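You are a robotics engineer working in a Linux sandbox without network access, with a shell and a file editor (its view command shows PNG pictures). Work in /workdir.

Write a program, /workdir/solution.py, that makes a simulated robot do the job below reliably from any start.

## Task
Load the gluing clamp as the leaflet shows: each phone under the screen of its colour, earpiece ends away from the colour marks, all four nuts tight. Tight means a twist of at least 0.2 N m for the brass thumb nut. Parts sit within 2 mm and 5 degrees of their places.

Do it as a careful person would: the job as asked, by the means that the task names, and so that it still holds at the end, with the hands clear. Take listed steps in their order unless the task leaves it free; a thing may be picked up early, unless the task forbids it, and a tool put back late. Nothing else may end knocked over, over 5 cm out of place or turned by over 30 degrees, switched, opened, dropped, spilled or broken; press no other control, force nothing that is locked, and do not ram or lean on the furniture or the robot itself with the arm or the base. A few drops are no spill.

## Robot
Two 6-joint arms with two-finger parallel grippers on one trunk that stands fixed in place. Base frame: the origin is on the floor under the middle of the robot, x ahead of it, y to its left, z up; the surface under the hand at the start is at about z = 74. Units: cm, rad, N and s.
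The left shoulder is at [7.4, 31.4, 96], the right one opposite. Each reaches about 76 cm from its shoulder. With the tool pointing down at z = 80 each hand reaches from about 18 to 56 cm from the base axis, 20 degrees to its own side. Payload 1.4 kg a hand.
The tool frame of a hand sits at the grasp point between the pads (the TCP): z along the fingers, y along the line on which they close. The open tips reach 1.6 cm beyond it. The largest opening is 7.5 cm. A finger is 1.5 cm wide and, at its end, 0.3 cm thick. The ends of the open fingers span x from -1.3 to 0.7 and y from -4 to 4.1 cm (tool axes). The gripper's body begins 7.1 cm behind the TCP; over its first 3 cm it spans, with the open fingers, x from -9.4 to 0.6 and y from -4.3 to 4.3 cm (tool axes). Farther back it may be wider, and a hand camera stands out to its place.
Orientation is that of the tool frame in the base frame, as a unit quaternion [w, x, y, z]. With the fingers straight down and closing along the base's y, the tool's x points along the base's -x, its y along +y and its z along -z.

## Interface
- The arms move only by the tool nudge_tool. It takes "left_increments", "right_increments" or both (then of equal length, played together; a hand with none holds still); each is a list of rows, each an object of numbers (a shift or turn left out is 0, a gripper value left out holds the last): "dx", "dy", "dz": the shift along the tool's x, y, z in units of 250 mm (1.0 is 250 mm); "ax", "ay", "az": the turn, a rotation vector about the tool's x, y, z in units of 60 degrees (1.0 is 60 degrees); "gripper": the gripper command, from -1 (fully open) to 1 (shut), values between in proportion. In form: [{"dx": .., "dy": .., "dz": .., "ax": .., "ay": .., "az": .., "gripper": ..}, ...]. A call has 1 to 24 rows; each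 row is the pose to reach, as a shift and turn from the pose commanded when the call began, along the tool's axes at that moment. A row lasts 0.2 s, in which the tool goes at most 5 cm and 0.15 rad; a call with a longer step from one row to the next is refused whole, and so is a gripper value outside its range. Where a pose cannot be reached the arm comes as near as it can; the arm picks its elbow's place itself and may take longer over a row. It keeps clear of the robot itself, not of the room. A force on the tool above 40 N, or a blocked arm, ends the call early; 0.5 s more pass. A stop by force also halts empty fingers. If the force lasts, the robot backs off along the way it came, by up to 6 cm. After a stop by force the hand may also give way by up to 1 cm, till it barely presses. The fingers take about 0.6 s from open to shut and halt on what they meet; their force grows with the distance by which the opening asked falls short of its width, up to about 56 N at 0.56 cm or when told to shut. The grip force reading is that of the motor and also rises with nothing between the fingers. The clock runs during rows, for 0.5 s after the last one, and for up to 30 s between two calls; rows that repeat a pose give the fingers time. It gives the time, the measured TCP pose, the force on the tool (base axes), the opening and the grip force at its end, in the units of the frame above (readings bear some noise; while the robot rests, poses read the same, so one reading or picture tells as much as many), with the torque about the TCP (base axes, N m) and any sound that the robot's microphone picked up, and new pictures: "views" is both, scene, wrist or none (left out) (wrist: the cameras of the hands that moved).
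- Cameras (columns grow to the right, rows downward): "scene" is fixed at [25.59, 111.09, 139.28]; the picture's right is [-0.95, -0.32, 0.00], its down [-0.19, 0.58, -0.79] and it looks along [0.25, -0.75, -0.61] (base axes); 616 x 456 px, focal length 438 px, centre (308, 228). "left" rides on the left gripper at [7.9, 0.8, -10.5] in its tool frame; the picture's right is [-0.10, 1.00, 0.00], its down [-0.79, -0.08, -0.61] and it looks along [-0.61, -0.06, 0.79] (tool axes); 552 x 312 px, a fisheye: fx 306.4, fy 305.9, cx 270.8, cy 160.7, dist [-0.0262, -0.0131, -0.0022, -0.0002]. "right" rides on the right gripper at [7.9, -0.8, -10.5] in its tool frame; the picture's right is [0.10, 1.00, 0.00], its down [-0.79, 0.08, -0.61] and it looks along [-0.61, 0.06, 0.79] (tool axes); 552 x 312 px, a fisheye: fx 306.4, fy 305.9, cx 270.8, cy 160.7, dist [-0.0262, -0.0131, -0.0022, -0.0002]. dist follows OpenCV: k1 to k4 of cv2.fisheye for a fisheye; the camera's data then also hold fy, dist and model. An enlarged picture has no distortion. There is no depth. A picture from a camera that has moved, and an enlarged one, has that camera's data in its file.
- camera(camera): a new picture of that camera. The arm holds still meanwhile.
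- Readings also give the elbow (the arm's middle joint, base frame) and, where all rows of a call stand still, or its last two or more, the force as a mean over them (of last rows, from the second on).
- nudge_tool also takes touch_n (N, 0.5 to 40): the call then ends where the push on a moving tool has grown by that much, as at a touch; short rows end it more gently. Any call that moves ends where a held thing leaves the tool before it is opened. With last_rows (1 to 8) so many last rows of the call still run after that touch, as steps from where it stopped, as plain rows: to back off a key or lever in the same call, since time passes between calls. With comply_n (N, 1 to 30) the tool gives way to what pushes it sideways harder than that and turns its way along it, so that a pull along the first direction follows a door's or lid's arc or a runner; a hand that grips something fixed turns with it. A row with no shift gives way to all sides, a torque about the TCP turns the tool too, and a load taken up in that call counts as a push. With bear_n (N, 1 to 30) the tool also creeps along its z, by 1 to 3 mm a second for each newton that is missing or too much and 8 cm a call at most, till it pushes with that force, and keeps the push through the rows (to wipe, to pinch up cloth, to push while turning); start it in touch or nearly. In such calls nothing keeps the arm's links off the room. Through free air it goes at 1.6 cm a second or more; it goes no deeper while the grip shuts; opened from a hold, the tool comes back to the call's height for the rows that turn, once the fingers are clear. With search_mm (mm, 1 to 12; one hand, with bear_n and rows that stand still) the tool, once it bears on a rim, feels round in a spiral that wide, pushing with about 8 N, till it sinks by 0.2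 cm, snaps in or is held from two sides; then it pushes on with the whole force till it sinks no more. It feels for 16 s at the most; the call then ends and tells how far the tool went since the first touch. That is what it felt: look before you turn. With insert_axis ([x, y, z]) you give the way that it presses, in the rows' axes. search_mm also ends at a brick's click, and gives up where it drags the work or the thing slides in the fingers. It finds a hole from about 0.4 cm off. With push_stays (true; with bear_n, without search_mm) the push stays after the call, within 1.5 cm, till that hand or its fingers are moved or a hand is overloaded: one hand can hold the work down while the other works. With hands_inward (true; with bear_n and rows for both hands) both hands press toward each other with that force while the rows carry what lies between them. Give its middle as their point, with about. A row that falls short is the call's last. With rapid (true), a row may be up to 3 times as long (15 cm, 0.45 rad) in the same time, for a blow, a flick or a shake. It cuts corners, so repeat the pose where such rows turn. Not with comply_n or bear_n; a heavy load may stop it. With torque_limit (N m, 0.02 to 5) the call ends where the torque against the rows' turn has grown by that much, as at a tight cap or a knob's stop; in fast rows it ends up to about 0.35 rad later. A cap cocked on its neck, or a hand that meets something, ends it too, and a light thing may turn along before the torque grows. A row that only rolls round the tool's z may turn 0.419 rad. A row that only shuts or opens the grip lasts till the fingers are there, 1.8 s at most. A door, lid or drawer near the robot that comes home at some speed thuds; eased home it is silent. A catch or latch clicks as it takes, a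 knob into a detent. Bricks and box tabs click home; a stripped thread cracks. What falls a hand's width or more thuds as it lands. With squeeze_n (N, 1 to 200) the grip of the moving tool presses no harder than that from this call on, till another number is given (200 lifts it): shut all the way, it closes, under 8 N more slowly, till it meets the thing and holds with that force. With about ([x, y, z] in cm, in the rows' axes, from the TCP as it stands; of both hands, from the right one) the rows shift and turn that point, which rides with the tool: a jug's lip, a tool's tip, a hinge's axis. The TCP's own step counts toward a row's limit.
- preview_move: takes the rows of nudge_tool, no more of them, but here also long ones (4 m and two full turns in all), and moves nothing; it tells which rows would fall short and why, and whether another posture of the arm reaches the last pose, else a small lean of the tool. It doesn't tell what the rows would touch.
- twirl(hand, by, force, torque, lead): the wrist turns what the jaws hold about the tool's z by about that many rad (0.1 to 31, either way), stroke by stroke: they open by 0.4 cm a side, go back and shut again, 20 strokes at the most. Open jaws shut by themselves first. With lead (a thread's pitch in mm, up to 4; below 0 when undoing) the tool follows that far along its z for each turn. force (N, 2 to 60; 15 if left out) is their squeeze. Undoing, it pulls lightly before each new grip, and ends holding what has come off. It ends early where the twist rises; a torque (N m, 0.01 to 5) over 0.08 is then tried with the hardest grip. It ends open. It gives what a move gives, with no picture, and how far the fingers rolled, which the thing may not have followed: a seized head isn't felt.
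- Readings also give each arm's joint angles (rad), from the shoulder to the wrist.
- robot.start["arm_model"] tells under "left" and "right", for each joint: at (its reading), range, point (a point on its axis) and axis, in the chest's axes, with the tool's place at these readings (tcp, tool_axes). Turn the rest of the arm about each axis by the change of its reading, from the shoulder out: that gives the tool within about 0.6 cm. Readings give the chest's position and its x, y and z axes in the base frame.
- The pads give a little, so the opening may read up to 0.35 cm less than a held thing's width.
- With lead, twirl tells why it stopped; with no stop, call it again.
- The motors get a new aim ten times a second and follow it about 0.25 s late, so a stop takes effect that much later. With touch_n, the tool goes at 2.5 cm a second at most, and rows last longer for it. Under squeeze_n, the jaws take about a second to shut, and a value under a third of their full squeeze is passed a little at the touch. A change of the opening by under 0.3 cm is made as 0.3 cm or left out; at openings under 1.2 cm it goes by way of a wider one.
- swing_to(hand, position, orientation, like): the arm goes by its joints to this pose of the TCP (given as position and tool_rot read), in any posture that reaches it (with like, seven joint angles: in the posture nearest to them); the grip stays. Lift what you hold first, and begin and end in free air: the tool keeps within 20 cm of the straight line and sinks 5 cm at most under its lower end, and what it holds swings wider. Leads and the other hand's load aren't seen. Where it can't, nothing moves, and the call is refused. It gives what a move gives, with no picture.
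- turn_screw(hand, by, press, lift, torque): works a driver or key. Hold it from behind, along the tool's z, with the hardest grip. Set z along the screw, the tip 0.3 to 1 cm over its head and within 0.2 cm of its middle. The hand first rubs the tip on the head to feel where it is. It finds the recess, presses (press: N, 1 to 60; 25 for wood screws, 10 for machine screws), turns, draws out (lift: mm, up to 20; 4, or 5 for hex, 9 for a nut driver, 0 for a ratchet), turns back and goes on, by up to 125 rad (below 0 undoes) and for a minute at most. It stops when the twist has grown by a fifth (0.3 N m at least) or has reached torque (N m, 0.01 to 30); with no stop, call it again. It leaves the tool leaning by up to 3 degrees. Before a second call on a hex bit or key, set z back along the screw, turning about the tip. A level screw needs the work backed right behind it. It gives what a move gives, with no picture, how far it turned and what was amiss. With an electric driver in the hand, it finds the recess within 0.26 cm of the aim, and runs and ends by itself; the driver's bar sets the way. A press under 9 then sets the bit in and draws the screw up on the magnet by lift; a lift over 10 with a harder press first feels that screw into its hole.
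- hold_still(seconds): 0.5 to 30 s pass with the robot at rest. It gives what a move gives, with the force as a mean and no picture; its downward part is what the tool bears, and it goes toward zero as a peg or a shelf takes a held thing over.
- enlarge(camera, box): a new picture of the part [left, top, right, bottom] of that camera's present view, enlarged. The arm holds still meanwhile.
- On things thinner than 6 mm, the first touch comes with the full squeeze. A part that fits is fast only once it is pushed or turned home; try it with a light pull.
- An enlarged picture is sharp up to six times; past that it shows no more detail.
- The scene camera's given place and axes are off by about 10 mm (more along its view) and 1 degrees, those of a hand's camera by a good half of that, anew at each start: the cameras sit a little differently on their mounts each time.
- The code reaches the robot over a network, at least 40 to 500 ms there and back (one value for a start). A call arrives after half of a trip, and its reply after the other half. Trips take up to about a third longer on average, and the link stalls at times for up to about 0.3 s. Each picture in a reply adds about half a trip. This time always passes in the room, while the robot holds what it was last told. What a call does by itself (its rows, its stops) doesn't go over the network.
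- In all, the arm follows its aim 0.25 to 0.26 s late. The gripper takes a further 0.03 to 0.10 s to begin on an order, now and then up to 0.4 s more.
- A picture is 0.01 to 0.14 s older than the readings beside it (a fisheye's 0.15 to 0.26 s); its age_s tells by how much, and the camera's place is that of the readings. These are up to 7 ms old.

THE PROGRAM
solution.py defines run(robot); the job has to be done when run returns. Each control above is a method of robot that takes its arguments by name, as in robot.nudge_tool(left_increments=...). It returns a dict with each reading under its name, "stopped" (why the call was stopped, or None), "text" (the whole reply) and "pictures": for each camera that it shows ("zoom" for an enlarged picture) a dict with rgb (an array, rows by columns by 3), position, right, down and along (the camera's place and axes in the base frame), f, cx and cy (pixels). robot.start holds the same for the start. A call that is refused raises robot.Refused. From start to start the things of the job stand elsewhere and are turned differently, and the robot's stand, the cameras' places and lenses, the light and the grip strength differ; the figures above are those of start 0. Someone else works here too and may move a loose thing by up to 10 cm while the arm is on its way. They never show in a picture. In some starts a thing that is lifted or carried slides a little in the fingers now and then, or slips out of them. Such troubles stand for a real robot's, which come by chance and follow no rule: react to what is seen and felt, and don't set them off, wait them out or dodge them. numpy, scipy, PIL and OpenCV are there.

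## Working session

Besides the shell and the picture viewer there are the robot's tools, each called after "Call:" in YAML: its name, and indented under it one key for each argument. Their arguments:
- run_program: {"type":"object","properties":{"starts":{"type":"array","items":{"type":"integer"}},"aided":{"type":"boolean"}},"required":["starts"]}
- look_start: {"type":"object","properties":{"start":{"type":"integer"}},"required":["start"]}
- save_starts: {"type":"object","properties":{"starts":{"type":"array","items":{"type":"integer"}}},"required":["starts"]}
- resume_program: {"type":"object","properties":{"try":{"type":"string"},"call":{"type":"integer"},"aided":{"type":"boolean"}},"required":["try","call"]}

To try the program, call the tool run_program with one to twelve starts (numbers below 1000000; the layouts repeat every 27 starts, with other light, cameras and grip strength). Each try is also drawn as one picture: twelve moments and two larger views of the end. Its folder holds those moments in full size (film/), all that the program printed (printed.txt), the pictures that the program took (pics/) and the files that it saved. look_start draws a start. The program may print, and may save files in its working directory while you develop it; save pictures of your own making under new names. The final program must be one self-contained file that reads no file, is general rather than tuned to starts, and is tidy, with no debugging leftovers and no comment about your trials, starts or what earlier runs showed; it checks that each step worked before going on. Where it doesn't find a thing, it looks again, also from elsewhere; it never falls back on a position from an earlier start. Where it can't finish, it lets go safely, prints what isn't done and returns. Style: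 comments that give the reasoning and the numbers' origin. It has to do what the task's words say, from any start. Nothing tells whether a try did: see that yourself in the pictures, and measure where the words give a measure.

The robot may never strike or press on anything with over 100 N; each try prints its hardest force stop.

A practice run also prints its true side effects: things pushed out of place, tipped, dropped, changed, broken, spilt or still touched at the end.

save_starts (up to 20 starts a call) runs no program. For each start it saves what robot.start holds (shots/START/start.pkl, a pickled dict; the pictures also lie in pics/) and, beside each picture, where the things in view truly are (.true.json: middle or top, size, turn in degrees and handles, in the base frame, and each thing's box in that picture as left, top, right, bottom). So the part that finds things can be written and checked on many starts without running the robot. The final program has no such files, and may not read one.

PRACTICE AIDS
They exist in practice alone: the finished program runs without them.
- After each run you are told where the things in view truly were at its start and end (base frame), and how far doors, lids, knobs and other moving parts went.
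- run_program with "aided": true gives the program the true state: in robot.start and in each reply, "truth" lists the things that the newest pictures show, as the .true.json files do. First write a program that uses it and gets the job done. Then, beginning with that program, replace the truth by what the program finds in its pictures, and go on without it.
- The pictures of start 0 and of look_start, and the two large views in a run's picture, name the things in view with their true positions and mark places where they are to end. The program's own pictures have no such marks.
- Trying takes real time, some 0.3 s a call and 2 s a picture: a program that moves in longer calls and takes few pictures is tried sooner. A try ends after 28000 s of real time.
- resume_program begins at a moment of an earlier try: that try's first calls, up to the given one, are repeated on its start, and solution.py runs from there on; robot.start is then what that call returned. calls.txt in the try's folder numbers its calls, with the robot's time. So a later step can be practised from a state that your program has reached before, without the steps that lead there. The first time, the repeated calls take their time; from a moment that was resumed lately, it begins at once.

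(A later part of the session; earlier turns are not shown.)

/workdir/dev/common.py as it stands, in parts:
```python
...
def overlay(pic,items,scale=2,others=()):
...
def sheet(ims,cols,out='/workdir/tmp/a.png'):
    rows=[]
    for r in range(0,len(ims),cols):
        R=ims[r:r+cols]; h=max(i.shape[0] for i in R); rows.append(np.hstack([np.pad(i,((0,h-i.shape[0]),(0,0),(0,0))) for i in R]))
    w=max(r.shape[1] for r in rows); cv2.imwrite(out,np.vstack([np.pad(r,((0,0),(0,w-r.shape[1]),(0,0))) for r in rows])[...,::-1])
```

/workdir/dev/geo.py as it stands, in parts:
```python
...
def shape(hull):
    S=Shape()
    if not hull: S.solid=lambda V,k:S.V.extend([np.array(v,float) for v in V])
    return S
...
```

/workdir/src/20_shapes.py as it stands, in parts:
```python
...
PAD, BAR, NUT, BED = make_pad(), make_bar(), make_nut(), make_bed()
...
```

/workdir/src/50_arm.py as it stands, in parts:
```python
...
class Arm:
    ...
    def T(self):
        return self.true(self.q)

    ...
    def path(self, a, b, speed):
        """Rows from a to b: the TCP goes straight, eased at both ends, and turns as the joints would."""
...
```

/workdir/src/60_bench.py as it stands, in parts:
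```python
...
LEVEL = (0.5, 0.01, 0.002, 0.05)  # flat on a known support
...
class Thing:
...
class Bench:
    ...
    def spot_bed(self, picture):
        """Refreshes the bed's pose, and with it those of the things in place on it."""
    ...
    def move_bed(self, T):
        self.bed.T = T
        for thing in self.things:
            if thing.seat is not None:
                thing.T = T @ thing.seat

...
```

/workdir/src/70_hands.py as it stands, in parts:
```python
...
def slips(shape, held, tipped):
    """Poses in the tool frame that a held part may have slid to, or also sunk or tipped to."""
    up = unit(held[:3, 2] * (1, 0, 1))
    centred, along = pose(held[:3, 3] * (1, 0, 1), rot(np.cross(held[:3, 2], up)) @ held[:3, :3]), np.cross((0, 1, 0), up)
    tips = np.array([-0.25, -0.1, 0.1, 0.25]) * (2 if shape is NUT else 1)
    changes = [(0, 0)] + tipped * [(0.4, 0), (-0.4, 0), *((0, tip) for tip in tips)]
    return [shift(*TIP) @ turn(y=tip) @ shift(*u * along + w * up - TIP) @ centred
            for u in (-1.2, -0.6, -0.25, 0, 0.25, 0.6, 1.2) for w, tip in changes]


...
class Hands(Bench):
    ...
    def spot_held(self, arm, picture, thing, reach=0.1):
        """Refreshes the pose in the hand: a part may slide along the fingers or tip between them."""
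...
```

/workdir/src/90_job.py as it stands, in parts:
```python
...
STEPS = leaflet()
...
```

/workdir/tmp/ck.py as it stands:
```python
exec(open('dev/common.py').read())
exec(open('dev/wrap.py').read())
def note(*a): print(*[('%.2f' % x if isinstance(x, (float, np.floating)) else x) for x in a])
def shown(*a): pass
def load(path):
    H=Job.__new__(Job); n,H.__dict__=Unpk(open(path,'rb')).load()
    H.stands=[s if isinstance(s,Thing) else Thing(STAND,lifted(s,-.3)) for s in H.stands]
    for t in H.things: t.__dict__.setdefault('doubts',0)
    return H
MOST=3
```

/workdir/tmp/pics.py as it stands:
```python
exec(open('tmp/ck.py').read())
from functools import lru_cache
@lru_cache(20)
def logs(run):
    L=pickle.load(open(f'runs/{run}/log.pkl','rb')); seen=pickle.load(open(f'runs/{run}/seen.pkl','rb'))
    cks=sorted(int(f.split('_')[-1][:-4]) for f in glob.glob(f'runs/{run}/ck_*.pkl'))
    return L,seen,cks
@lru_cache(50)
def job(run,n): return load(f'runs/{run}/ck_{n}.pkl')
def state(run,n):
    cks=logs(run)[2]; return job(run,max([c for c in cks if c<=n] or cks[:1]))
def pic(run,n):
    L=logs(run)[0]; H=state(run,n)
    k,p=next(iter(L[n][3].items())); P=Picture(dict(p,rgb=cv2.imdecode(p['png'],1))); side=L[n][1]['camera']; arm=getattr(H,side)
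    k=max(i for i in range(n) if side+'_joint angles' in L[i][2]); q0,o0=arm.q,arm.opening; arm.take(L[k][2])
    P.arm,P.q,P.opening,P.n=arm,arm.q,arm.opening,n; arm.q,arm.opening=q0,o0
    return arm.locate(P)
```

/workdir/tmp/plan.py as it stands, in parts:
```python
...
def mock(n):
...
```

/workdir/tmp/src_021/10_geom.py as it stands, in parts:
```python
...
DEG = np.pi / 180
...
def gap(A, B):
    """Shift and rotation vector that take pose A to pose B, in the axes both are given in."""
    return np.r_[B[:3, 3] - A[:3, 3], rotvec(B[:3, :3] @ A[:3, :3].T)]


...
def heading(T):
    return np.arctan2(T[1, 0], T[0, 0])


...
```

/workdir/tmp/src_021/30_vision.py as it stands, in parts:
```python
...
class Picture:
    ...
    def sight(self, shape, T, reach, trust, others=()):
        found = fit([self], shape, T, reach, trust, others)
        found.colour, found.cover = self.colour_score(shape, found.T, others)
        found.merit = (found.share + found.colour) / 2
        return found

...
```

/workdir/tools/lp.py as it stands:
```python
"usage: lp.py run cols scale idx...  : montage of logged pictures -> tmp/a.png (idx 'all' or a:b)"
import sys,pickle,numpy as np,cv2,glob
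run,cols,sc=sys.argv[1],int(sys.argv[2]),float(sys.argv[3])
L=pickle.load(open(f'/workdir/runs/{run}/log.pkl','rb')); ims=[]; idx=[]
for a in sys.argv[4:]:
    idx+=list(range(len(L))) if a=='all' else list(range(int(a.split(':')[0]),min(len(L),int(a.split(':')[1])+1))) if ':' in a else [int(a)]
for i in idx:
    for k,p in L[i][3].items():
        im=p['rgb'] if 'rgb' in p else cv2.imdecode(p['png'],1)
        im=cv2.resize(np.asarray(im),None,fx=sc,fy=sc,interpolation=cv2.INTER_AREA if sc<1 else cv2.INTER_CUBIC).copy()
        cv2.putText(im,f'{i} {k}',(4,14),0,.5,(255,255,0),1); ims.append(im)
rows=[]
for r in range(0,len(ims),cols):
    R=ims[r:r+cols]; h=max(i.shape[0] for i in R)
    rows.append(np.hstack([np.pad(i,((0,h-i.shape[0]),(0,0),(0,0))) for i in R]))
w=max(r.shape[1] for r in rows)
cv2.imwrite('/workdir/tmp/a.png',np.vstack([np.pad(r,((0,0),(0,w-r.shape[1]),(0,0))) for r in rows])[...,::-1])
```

```bash
cd /workdir && (timeout 550 python3 tmp/plan.py q 0 1 2 3 4 5 6 > tmp/p1.txt 2>&1 &) ; timeout 550 python3 tmp/plan.py q 7 8 9 10 11 12 13 > tmp/p2.txt 2>&1; sleep 5; cat tmp/p1.txt tmp/p2.txt | grep -v "RELAY right .* screen" | cut -c1-190
```

```text
== start 0 [51.7 30.0] [('bar', array([39.5, 30.0]), 90), ('bar', array([34.9, 30.0]), 90)] []
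RELAY left white phone [35.2 60.7 75.0] to [37.7 55.0 75.0] 120.00 hold [ 1.2 -0.0  1.2] 0.00  2s
RELAY left pad [53.3 69.0 75.2] to [37.1  9.0 76.0] 0.00 hold [-2.7  0.0  0.8] 34.00  2s
PLAN platen [59.9 -4.4 75.2] to [0.0 0.0 2.5] hold [ 2.3 -0.0  0.7] 39.00 roll 0.00  3s
RELAY right platen [ 54.3 -18.8  75.2] to [37.1  9.0 76.0] 150.00 hold [ 1.2 -0.0  1.0] 0.00  3s
far bar 0.03 0.00  3s
RELAY left nut [28.2 40.0 75.4] to [38.2 30.0 75.8] 80.23 hold [0.4 0.0 0.7] 40.00  4s
STROKE [ -3.6 -13.3   5.7] -12.71 0.00 [ 85.9 -85.9]  4s
STROKE [ 3.6 13.3  5.7] -12.12 16.00 [ 85.9 -85.9]  5s
STROKE [  3.6 -13.3   5.7] -12.12 16.00 [ 85.9 -85.9]  5s
STROKE [-3.6 13.3  5.7] -12.71 0.00 [ 85.9 -85.9]  5s
== start 1 [46.7 15.0] [('bar', array([34.5, 15.0]), 90), ('bar', array([29.9, 15.0]), 90)] []
RELAY right platen [ 46.1 -17.8  75.2] to [32.1 -6.0 76.0] 180.00 hold [ 1.2 -0.0  1.0] 0.00  1s
RELAY right platen [ 49.2 -30.6  75.2] to [32.1 -6.0 76.0] 0.00 hold [-1.2  0.0  1.0] 0.00  2s
far bar 0.00 0.00  2s
RELAY left nut [22.2 21.6 75.4] to [32.7 35.0 75.8] 10.62 hold [0.8 0.0 0.5] 60.00  4s
STROKE [ -3.6 -13.3   5.7] -12.63 0.00 [ 85.9 -85.9]  4s
STROKE [ 3.6 13.3  5.7] -12.71 0.00 [ 85.9 -85.9]  4s
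STROKE [  3.6 -13.3   5.7] -11.05 23.00 [ 71.6 -71.6]  4s
STROKE [-3.6 13.3  5.7] -12.71 0.00 [ 85.9 -85.9]  4s
== start 2 [56.7 20.0] [('bar', array([44.5, 20.0]), 90), ('bar', array([39.9, 20.0]), 90)] []
  look pad
RAKE left pad [55.1 64.1 75.2] 118.00 by [-7.1 -3.8  0.0  0.0  0.0  0.0] from [ 0.0 -3.9 -0.6] 9 39.00  4s
PLAN platen [58.3 -1.0 75.2] to [0.0 8.4 2.5] hold [-0.7  0.0  0.8] 34.00 roll 0.00  4s
RELAY right platen [ 58.3 -10.0  75.2] to [42.1 -1.0 76.0] 0.00 hold [-2.2  0.0  1.0] 16.00  5s
RELAY right platen [ 54.9 -27.2  75.2] to [42.1 -1.0 76.0] 0.00 hold [-1.2  0.0  1.0] 0.00  5s
far bar 5.99 7.00  5s
PLAN bar [39.9 20.0 75.4] to [3.6 0.0 3.5] hold [-2.4  0.0  0.8] 23.00 roll 7.00  6s
RELAY left nut [35.2 33.0 75.4] to [43.2 20.0 75.8] -30.05 hold [-0.2 -0.1  0.8] 10.00  8s
STROKE [ -3.6 -13.3   5.7] -11.06 23.00 [ 71.6 -71.6]  8s
STROKE [  3.6 -13.3   5.7] -8.15 39.00 [ 50.1 -50.1]  8s
STROKE [-3.6 13.3  5.7] -12.62 8.00 [ 85.9 -85.9]  8s
STROKE [ 3.6 13.3  5.7] -10.14 29.00 [ 64.5 -64.5]  8s
== start 3 [51.7 20.0] [('bar', array([39.5, 20.0]), 90), ('bar', array([34.9, 20.0]), 90)] []
PLAN gold screen [ 37.1 -19.0  75.5] to [0.0 0.0 0.9] hold [-1.8  0.0  1.2] 39.00 roll 0.00  0s
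RELAY right platen [ 53.4 -26.1  75.2] to [37.1 -1.0 76.0] 0.00 hold [-1.2  0.0  1.0] 0.00  1s
  look platen
RAKE right platen [ 60.0 -12.2  75.2] -66.00 by [-5.5 -2.4  0.0  0.0  0.0  0.0] from [-0.0  4.0 -0.6] 7 29.00  5s
RELAY right platen [ 54.5 -14.6  75.2] to [37.1 -1.0 76.0] 180.00 hold [ 1.2 -0.0  1.0] 0.00  5s
far bar 0.09 1.00  5s
RELAY left nut [27.0 28.5 75.4] to [38.2 20.0 75.8] -97.50 hold [0.6 0.0 0.6] 50.00  6s
STROKE [ -3.6 -13.3   5.7] -12.62 8.00 [ 85.9 -85.9]  7s
STROKE [ 3.6 13.3  5.7] -12.62 8.00 [ 85.9 -85.9]  7s
STROKE [  3.6 -13.3   5.7] -10.06 29.00 [ 64.5 -64.5]  7s
STROKE [-3.6 13.3  5.7] -12.71 0.00 [ 85.9 -85.9]  7s
== start 4 [56.7 20.0] [('bar', array([44.5, 20.0]), 90), ('bar', array([39.9, 20.0]), 90)] []
RELAY left white phone [36.6 48.3 75.0] to [42.7 45.0 75.0] 120.00 hold [ 1.2 -0.0  1.2] 0.00  3s
RELAY left blue phone [37.0 64.2 75.0] to [42.7 45.0 75.0] -60.00 hold [ 1.2 -0.0  1.2] 0.00  6s
PLAN pad [58.3 59.0 75.2] to [ 0.0 -8.4  1.7] hold [-0.2  0.0  0.8] 34.00 roll 0.00  7s
PLAN platen [58.3 -1.0 75.2] to [0.0 8.4 2.5] hold [-0.7  0.0  0.8] 34.00 roll 0.00  7s
RELAY right platen [ 65.0 -11.1  75.2] to [42.1 -1.0 76.0] 0.00 hold [-2.5  0.0  0.8] 29.00  7s
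RELAY right platen [ 51.9 -20.8  75.2] to [42.1 -1.0 76.0] 0.00 hold [-1.2  0.0  1.0] 0.00  8s
far bar 6.08 7.00  8s
PLAN bar [39.9 20.0 75.4] to [3.6 0.0 3.5] hold [-2.4  0.0  0.8] 23.00 roll 7.00  9s
RELAY left nut [32.0 31.8 75.4] to [43.2 20.0 75.8] -95.24 hold [0.2 0.0 0.7] 30.00  10s
STROKE [ -3.6 -13.3   5.7] -11.05 23.00 [ 71.6 -71.6]  11s
STROKE [ 3.6 13.3  5.7] -10.12 29.00 [ 64.5 -64.5]  11s
STROKE [  3.6 -13.3   5.7] -8.13 39.00 [ 50.1 -50.1]  11s
STROKE [-3.6 13.3  5.7] -12.62 8.00 [ 85.9 -85.9]  11s
== start 5 [46.7 15.0] [('bar', array([34.5, 15.0]), 90), ('bar', array([29.9, 15.0]), 90)] []
RELAY right platen [ 53.4 -19.2  75.2] to [32.1 -6.0 76.0] 180.00 hold [ 1.7 -0.0  1.0] 0.00  1s
RELAY right platen [ 48.2 -31.6  75.2] to [32.1 -6.0 76.0] 0.00 hold [-1.2  0.0  1.0] 0.00  2s
far bar 0.00 0.00  2s
RELAY left nut [22.5 35.0 75.4] to [33.2 15.0 75.8] -109.08 hold [0.8 0.0 0.5] 60.00  3s
STROKE [ -3.6 -13.3   5.7] -12.63 0.00 [ 85.9 -85.9]  3s
STROKE [  3.6 -13.3   5.7] -11.05 23.00 [ 71.6 -71.6]  3s
STROKE [ 3.6 13.3  5.7] -12.71 0.00 [ 85.9 -85.9]  3s
STROKE [-3.6 13.3  5.7] -12.71 0.00 [ 85.9 -85.9]  4s
== start 6 [56.7 15.0] [('bar', array([44.5, 15.0]), 90), ('bar', array([39.9, 15.0]), 90)] []
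RELAY left blue phone [44.0 59.7 75.0] to [42.7 46.0 75.0] -60.00 hold [ 1.2 -0.0  1.2] 0.00  4s
PLAN blue screen [ 42.1 -15.0  75.5] to [ 0.0 -8.4  0.9] hold [-0.2  0.0  1.3] 34.00 roll 0.00  4s
  look pad
RAKE left pad [57.5 58.8 75.2] -74.00 by [ -6.6  -3.4   0.0   0.0   0.0 -26.7] from [ 0.0  3.9 -0.6] 9 34.00  8s
RELAY right platen [58.3 -6.0 75.2] to [42.1 -6.0 76.0] 0.00 hold [-1.9  0.0  0.9] 23.00  9s
RELAY right platen [ 64.8 -14.4  75.2] to [42.1 -6.0 76.0] 180.00 hold [ 2.0 -0.0  0.8] 29.00  9s
  look platen
RAKE right platen [ 62.3 -29.4  75.2] 86.00 by [-6.0  0.4  0.0  0.0  0.0  0.0] from [-0.0 -4.1 -0.6] 7 29.00  13s
RELAY right platen [ 56.3 -29.0  75.2] to [42.1 -6.0 76.0] 0.00 hold [-1.2  0.0  1.0] 0.00  14s
far bar 7.99 7.00  14s
PLAN bar [39.9 15.0 75.4] to [3.6 0.0 3.5] hold [-1.3  0.0  0.7] 29.00 roll 7.00  14s
PLAN nut [33.2  5.8 75.8] to [  3.6 -13.3   5.7] hold [-0.9 -0.5  0.5] 34.00 roll 0.00  16s
RELAY left nut [32.1 38.5 75.4] to [43.2 15.0 75.8] -102.19 hold [0.2 0.0 0.7] 30.00  17s
STROKE [ -3.6 -13.3   5.7] -9.82 29.00 [ 57.3 -57.3]  17s
STROKE [  3.6 -13.3   5.7] -7.15 43.00 [ 43.0 -43.0]  17s
STROKE [-3.6 13.3  5.7] -12.62 8.00 [ 85.9 -85.9]  17s
STROKE [ 3.6 13.3  5.7] -10.17 29.00 [ 64.5 -64.5]  17s
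== start 7 [51.7 20.0] [('bar', array([39.5, 20.0]), 90), ('bar', array([34.9, 20.0]), 90)] []
RELAY left blue phone [36.8 64.0 75.0] to [37.7 45.0 75.0] 120.00 hold [ 1.2 -0.0  1.2] 0.00  3s
PLAN gold screen [ 37.1 -19.0  75.5] to [0.0 0.0 0.9] hold [-1.8  0.0  1.2] 39.00 roll 0.00  3s
  look pad
RAKE left pad [55.4 61.7 75.2] 144.00 by [-5.4 -5.0  0.0  0.0  0.0 26.7] from [ 0.0 -3.9 -0.6] 9 34.00  7s
RELAY right platen [ 48.1 -12.0  75.2] to [37.1 -1.0 76.0] 180.00 hold [ 1.2 -0.0  1.0] 0.00  7s
RELAY right platen [ 57.2 -25.7  75.2] to [37.1 -1.0 76.0] 180.00 hold [ 1.4 -0.0  1.0] 8.00  7s
far bar 0.09 1.00  7s
RELAY left nut [30.0 33.6 75.4] to [38.2 20.0 75.8] -97.47 hold [0.4 0.0 0.7] 40.00  9s
STROKE [ -3.6 -13.3   5.7] -12.62 8.00 [ 85.9 -85.9]  9s
STROKE [  3.6 -13.3   5.7] -10.07 29.00 [ 64.5 -64.5]  9s
STROKE [ 3.6 13.3  5.7] -12.62 8.00 [ 85.9 -85.9]  9s
STROKE [-3.6 13.3  5.7] -12.71 0.00 [ 85.9 -85.9]  10s
== start 8 [56.7 25.0] [('bar', array([44.5, 25.0]), 90), ('bar', array([39.9, 25.0]), 90)] []
RELAY left blue phone [44.0 69.3 75.0] to [42.7 50.0 75.0] 120.00 hold [ 1.7 -0.0  1.2] 16.00  3s
PLAN pad [58.3 64.0 75.2] to [ 0.0 -8.4  1.7] hold [-4.2  0.0  0.8] 34.00 roll 0.00  4s
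PLAN platen [58.3 -5.0 75.2] to [0.0 0.0 2.5] hold [-2.3  0.0  0.7] 39.00 roll 0.00  5s
RELAY right platen [ 52.7 -18.8  75.2] to [42.1  4.0 76.0] 150.00 hold [ 1.2 -0.0  1.0] 0.00  5s
far bar 4.98 6.00  5s
PLAN bar [39.9 25.0 75.4] to [3.6 0.0 3.5] hold [-2.4  0.0  0.8] 23.00 roll 6.00  6s
STROKE [ -3.6 -13.3   5.7] -12.38 8.00 [ 85.9 -85.9]  7s
STROKE [  3.6 -13.3   5.7] -8.81 34.00 [ 50.1 -50.1]  7s
STROKE [ 3.6 13.3  5.7] -9.82 29.00 [ 57.3 -57.3]  7s
STROKE [-3.6 13.3  5.7] -12.62 8.00 [ 85.9 -85.9]  7s
== start 9 [51.7 30.0] [('bar', array([39.5, 30.0]), 90), ('bar', array([34.9, 30.0]), 90)] []
  look pad
RAKE left pad [58.7 72.4 75.2] 130.00 by [-3.6 -4.0  0.0  0.0  0.0 69.1] from [ 2.6 -3.9 -0.6] 11 49.00  3s
PLAN pad [55.1 68.4 75.2] to [ 0.0 -8.4  1.7] hold [-0.2  0.0  0.7] 39.00 roll 0.00  3s
RELAY right platen [ 53.6 -12.6  75.2] to [37.1  9.0 76.0] 180.00 hold [ 1.4 -0.0  1.0] 8.00  3s
far bar 0.03 0.00  3s
RELAY right nut [28.1 12.6 75.4] to [38.2 21.0 75.8] -107.26 hold [ 1.1 -0.3  0.4] 39.00  5s
STROKE [ -3.6 -13.3   5.7] -12.71 0.00 [ 85.9 -85.9]  5s
STROKE [  3.6 -13.3   5.7] -12.12 16.00 [ 85.9 -85.9]  6s
STROKE [-3.6 13.3  5.7] -12.71 0.00 [ 85.9 -85.9]  6s
STROKE [ 3.6 13.3  5.7] -12.12 16.00 [ 85.9 -85.9]  6s
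== start 10 [51.7 25.0] [('bar', array([39.5, 25.0]), 90), ('bar', array([34.9, 25.0]), 90)] []
RELAY left blue phone [46.9 69.6 75.0] to [37.7 50.0 75.0] -60.00 hold [ 2.4 -0.0  1.1] 23.00  3s
PLAN pad [57.9 65.0 75.2] to [ 0.0 -8.4  1.7] hold [ 4.8 -0.0  0.7] 39.00 roll 0.00  6s
RELAY right platen [ 54.6 -17.1  75.2] to [37.1  4.0 76.0] 180.00 hold [ 1.4 -0.0  1.0] 8.00  7s
far bar 0.01 0.00  7s
STROKE [ -3.6 -13.3   5.7] -12.70 0.00 [ 85.9 -85.9]  8s
STROKE [  3.6 -13.3   5.7] -11.03 23.00 [ 71.6 -71.6]  8s
STROKE [-3.6 13.3  5.7] -12.71 0.00 [ 85.9 -85.9]  8s
STROKE [ 3.6 13.3  5.7] -12.59 8.00 [ 85.9 -85.9]  8s
== start 11 [51.7 30.0] [('bar', array([39.5, 30.0]), 90), ('bar', array([34.9, 30.0]), 90)] []
  look gold phone
  look white phone
  look gold phone
TROUBLE no hold is found for the gold phone  11s
Trying again: no hold is found for the gold phone
FAILED
== start 12 [61.7 15.0] [('bar', array([49.5, 15.0]), 90), ('bar', array([44.9, 15.0]), 90)] []
PLAN blue phone [47.1 58.2 75.0] to [ 0.0 -8.4  0.6] hold [0.3 0.0 1.0] 34.00 roll 0.00  0s
PLAN blue screen [47.1 -6.0 75.5] to [ 0.0 -8.4  0.9] hold [-0.2  0.0  1.3] 34.00 roll 0.00  1s
  look pad
RAKE left pad [65.8 59.9 75.2] -41.00 by [-6.9 -6.0  0.0  0.0  0.0 33.4] from [ 0.0  3.9 -0.6] 11 49.00  4s
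PLAN pad [58.9 53.9 75.2] to [ 0.0 -8.4  1.7] hold [-0.2  0.0  0.8] 34.00 roll 0.00  4s
RELAY right platen [63.3 -6.0 75.2] to [47.1 -6.0 76.0] -30.00 hold [-1.7  0.0  0.8] 34.00  5s
RELAY right platen [ 66.1 -14.4  75.2] to [47.1 -6.0 76.0] 180.00 hold [ 1.7 -0.0  0.8] 34.00  6s
RELAY right platen [ 54.4 -31.9  75.2] to [47.1 -6.0 76.0] 0.00 hold [-1.7  0.0  1.0] 0.00  6s
PLAN platen [47.1 -6.0 76.0] to [ 0.0 -8.4  2.5] hold [-0.7  0.0  0.8] 34.00 roll 0.00  7s
PLAN bar [49.5 15.0 75.4] to [-3.6  0.0  3.5] hold [-1.4  0.0  0.8] 23.00 roll 4.00  8s
far bar None None  8s
  drawn
PLAN bar [44.9 15.0 75.4] to [3.6 0.0 3.5] hold [-0.3  0.0  0.7] 29.00 roll 7.00  9s
PLAN nut [38.2  5.8 75.8] to [  3.6 -13.3   5.7] hold [-1.1 -0.3  0.4] 39.00 roll 0.00  10s
RELAY left nut [38.2 28.2 75.4] to [43.3 21.7 75.8] -12.49 hold [-0.2  0.0  0.8] 10.00  11s
STROKE [ -3.6 -13.3   5.7] -8.59 34.00 [ 50.1 -50.1]  11s
STROKE [  3.6 -13.3   5.7] -5.88 47.00 [ 35.8 -35.8]  11s
STROKE [-3.6 13.3  5.7] -12.65 0.00 [ 85.9 -85.9]  12s
STROKE [ 3.6 13.3  5.7] -10.45 23.00 [ 64.5 -64.5]  12s
== start 13 [56.7 25.0] [('bar', array([44.5, 25.0]), 90), ('bar', array([39.9, 25.0]), 90)] []
  look pad
RAKE left pad [59.3 67.2 75.2] 127.00 by [-3.8 -3.8  0.0  0.0  0.0 69.1] from [ 2.6 -3.9 -0.6] 11 43.00  3s
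PLAN platen [58.3 -5.0 75.2] to [0.0 0.0 2.5] hold [-2.3  0.0  0.7] 39.00 roll 0.00  3s
RELAY right platen [ 58.3 -22.0  75.2] to [42.1  4.0 76.0] 180.00 hold [ 1.2 -0.0  1.0] 16.00  4s
far bar 5.01 6.00  4s
PLAN bar [39.9 25.0 75.4] to [3.6 0.0 3.5] hold [-2.4  0.0  0.8] 23.00 roll 6.00  4s
STROKE [ -3.6 -13.3   5.7] -12.36 8.00 [ 85.9 -85.9]  6s
STROKE [ 3.6 13.3  5.7] -9.82 29.00 [ 57.3 -57.3]  6s
STROKE [  3.6 -13.3   5.7] -8.81 34.00 [ 50.1 -50.1]  6s
STROKE [-3.6 13.3  5.7] -12.62 8.00 [ 85.9 -85.9]  6s
```

```bash
cd /workdir && python3 - <<'E'
import sys; sys.path.insert(0,'tools'); from ed import *
sub(70, "    changes = [(0, 0)] + tipped * [(0.4, 0), (-0.4, 0), *((0, tip) for tip in tips)]\n", "    changes = [(0, 0), (0.4, 0), (-0.4, 0), *((0, tip) for tip in tips)] if tipped else [(0, 0)]\n")
E
cat > tmp/t1.py <<'E'
exec(open('tmp/pics.py').read())
np.set_printoptions(precision=2,floatmode='fixed')
run='027_start4'
H=state(run,696); ims=[]
for n in (697,699,701,703):
    P=pic(run,n); items=[]
    things,known,stray=H.things,H.bed.T,H.stray()
    H.things=[t for t in things if t is not stray]+[Thing(BAR,H.bed.T@STEPS[4][0][1])]
    H.spot_bed(P)
    for _,seat in STEPS[4]:
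        s=P.sight(BAR,H.bed.T@seat,0.3,LEVEL); print(n,s.share,s.colour,s.cover,s.count,gap(H.bed.T@seat,s.T)); items.append((BAR,s.T))
    ims.append(overlay(P,items+[(BED,H.bed.T)],1.4))
    H.things=things; H.move_bed(known)
sheet(ims,2)
run='027_start10'
L,seen,_=logs(run)
for n in (948,950,959,968,977):
    P=pic(run,n); H=state(run,n); arm=H.left; arm.q,arm.opening=P.q,P.opening
    prev=[s for s in seen if s[0]==945 and s[1]=='nut'][0]
    t=Thing(NUT,None); t.held=prev[4]@prev[2]
    t0=time.time(); H.spot_held(arm,P,t); print(n,t.held[:3,3],t.held[:3,2],prev[4]@prev[2][:,3],time.time()-t0)
E
timeout 300 python3 tmp/t1.py 2>&1 | grep -v 'spot?'; grep -n "gold phone" runs/027_start11/notes.txt | grep -v "spot" | cut -c1-200 | head
```

```text
  bed 0.76 232 [-0.06  0.48  0.22  0.01  0.00  0.01] [0.04 0.05 0.05]
697 0.7265625 0.9072512695327705 0.502827177502934 93 [-0.05  0.04 -0.00  0.00  0.00  0.00]
697 0.7158469945355191 0.6784012587208544 0.6292972450776858 131 [ 0.04  0.07  0.00  0.00 -0.00  0.00]
  bed 0.63 206 [-0.24  0.26  0.31  0.02 -0.00  0.00] [0.02 0.05 0.03]
699 0.869281045751634 0.8382210402710868 0.6568764436270019 133 [-0.04  0.09  0.00 -0.00 -0.00 -0.00]
699 0.8914728682170543 0.4850030279134029 1.0 230 [ 0.02  0.06 -0.00 -0.00  0.00  0.00]
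  bed 0.68 249 [-0.20  0.45  0.20  0.02  0.01  0.01] [0.03 0.04 0.04]
701 0.9440993788819876 0.9187840926088772 0.5786262986515968 152 [-0.03  0.08 -0.00  0.00  0.00 -0.00]
701 0.7713178294573644 0.6840108817168364 1.0 199 [ 0.04  0.01 -0.00  0.00  0.00  0.00]
  bed 0.62 254 [-0.28  0.17  0.40  0.01  0.01 -0.00] [0.03 0.02 0.04]
703 0.8395061728395061 0.8700524265520305 0.5794869133774784 136 [-0.05  0.02 -0.00 -0.00  0.00  0.00]
703 0.9598214285714286 0.48295797242636374 0.7342505934125487 215 [ 0.00  0.09 -0.00 -0.00  0.00  0.00]
  held 0.64 0.43 52 [ 0.31 -0.21 -0.05  0.21  0.47 -0.01] [0.11 0.05 0.09]
948 [-0.75 -0.06  0.92] [-0.70 -0.00 -0.71] [-0.41  0.02  0.77  1.00] 0.7086591720581055
  held 0.65 0.48 53 [ 0.30 -0.22 -0.05  0.21  0.47 -0.01] [0.11 0.05 0.09]
950 [-0.74 -0.07  0.92] [-0.70 -0.00 -0.71] [-0.41  0.02  0.77  1.00] 0.7195208072662354
  held 0.65 0.37 53 [ 0.56 -0.29 -0.28  0.23  0.45  0.06] [0.15 0.05 0.12]
959 [-0.95 -0.08  1.19] [-0.70 -0.02 -0.71] [-0.41  0.02  0.77  1.00] 0.7410018444061279
  held 0.63 0.43 52 [ 0.44 -0.27 -0.14  0.22  0.46  0.03] [0.13 0.06 0.10]
968 [-0.85 -0.08  1.06] [-0.70 -0.01 -0.71] [-0.41  0.02  0.77  1.00] 0.7118821144104004
  held 0.66 0.35 59 [ 1.57 -0.63 -0.60  0.21  0.45 -0.02] [0.16 0.10 0.11]
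977 [-1.77  0.03  1.94] [-0.70 -0.00 -0.72] [-0.41  0.02  0.77  1.00] 0.7363717555999756
41:  gold phone [34.77 52.79 74.60] -177 t1 n3 v0.51 
61:  gold phone [34.77 52.79 74.60] -177 t1 n3 v0.51 
81:  gold phone [34.77 52.79 74.60] -177 t1 n3 v0.51 
109:  gold phone [34.93 52.57 74.65] -178 t0 n5 v0.90 
178:[101 315] RELAY left gold phone [34.93 52.57 74.65] to [37.71 49.59 74.88] -30.72 hold [ 0.65 -0.00  1.18] 0.00
220:[125 363] PLAN gold phone [37.78 49.59 75.07] to [0.00 0.00 0.62] hold [-1.15  0.00  1.18] 0.00 roll 0.02
280:[162 431] CHECK gold phone [ 0.02  0.01 -0.00  0.00  0.01  0.18]
361:[205 526] INSPECT gold phone 0.92 0.97 1.00 284 [-0.02  0.00 -0.00 -0.00  0.04 -0.09]
441:[246 597] INSPECT gold phone 0.92 0.96 1.00 284 [-0.02 -0.02 -0.00 -0.00  0.04 -0.13]
627:[350 784] INSPECT gold phone 0.91 0.96 1.00 281 [-0.02 -0.02 -0.00 -0.00  0.04 -0.11]
```

View /workdir/tmp/a.png

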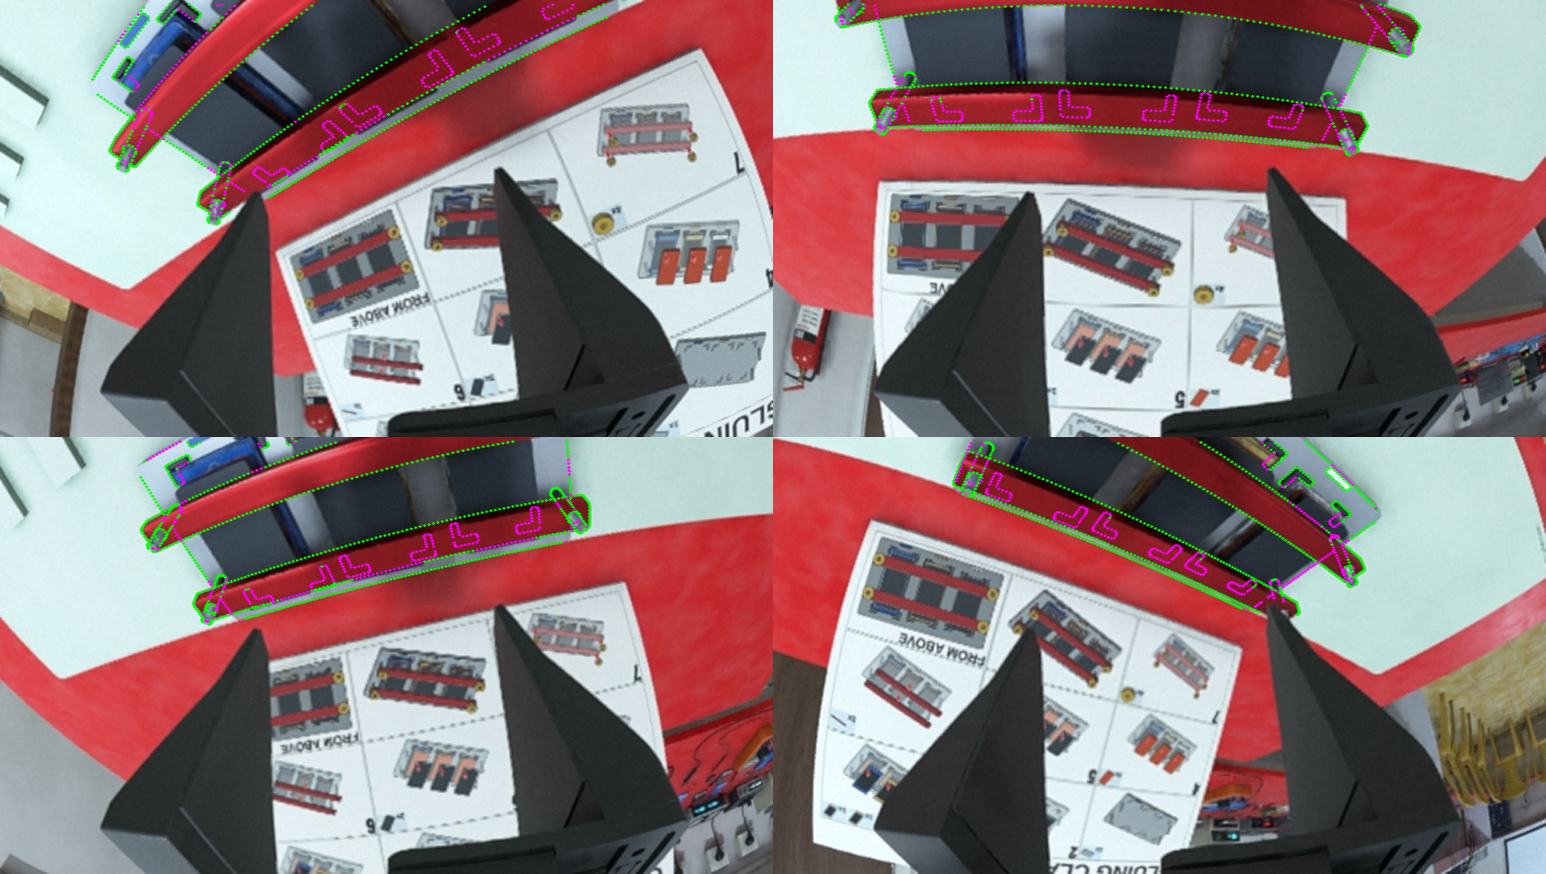

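```bash
cd /workdir && python3 tools/lp.py 027_start10 3 1.0 945 948 977; cat > tmp/heldstat.py <<'E'
import re,glob,numpy as np
num=lambda s:[float(x) for x in re.findall(r'-?\d+\.\d+',s)]
np.set_printoptions(precision=2,suppress=True,linewidth=200)
R={}
for f in sorted(glob.glob('runs/027_start*/notes.txt')):
    for l in open(f):
        b=l.split('] ',1)[-1]
        if b.startswith(('PLAN','RELAY')): k=b.split('[')[0].split()[-1]
        if b.startswith('  held'): R.setdefault(k,[]).append(num(b)[0])
for k,r in R.items(): print(k,len(r),np.sort(r)[:14],np.percentile(r,[5,50]))
E
python3 tmp/heldstat.py; python3 - <<'E'
import sys; sys.argv=['x']; 
src=open('/workdir/tmp/plan.py').read().split("if __name__")[0]
import os; os.chdir('/workdir'); exec(src)
J=mock(11)
for t in J.things:
    if t.shape.kind in('phone','screen'): print(t.shape.name,t.T[:3,3],heading(t.T)/DEG)
E
```

```text
phone 227 [0.75 0.76 0.76 0.76 0.76 0.76 0.77 0.78 0.78 0.78 0.79 0.79 0.79 0.8 ] [0.79 0.88]
screen 244 [0.76 0.78 0.79 0.8  0.8  0.81 0.81 0.81 0.81 0.81 0.81 0.82 0.82 0.83] [0.82 0.9 ]
pad 179 [0.72 0.74 0.74 0.75 0.76 0.77 0.77 0.77 0.78 0.78 0.79 0.79 0.8  0.8 ] [0.78 0.89]
platen 199 [0.64 0.65 0.68 0.68 0.7  0.7  0.72 0.72 0.73 0.73 0.73 0.73 0.73 0.73] [0.73 0.86]
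bar 257 [0.66 0.72 0.72 0.73 0.74 0.74 0.75 0.75 0.76 0.76 0.76 0.77 0.77 0.77] [0.77 0.94]
nut 204 [0.41 0.42 0.44 0.46 0.49 0.5  0.52 0.54 0.54 0.54 0.55 0.58 0.81 0.83] [0.55 0.98]
white phone [39.3 61.6 75.0] -169.00000000000003
white screen [37.1  9.0 75.5] 0.0
gold phone [34.8 53.0 75.0] -177.00000000000003
gold screen [37.1 -9.0 75.5] 0.0
blue phone [31.5 72.4 75.0] 166.0
blue screen [37.1  0.0 75.5] 0.0
```

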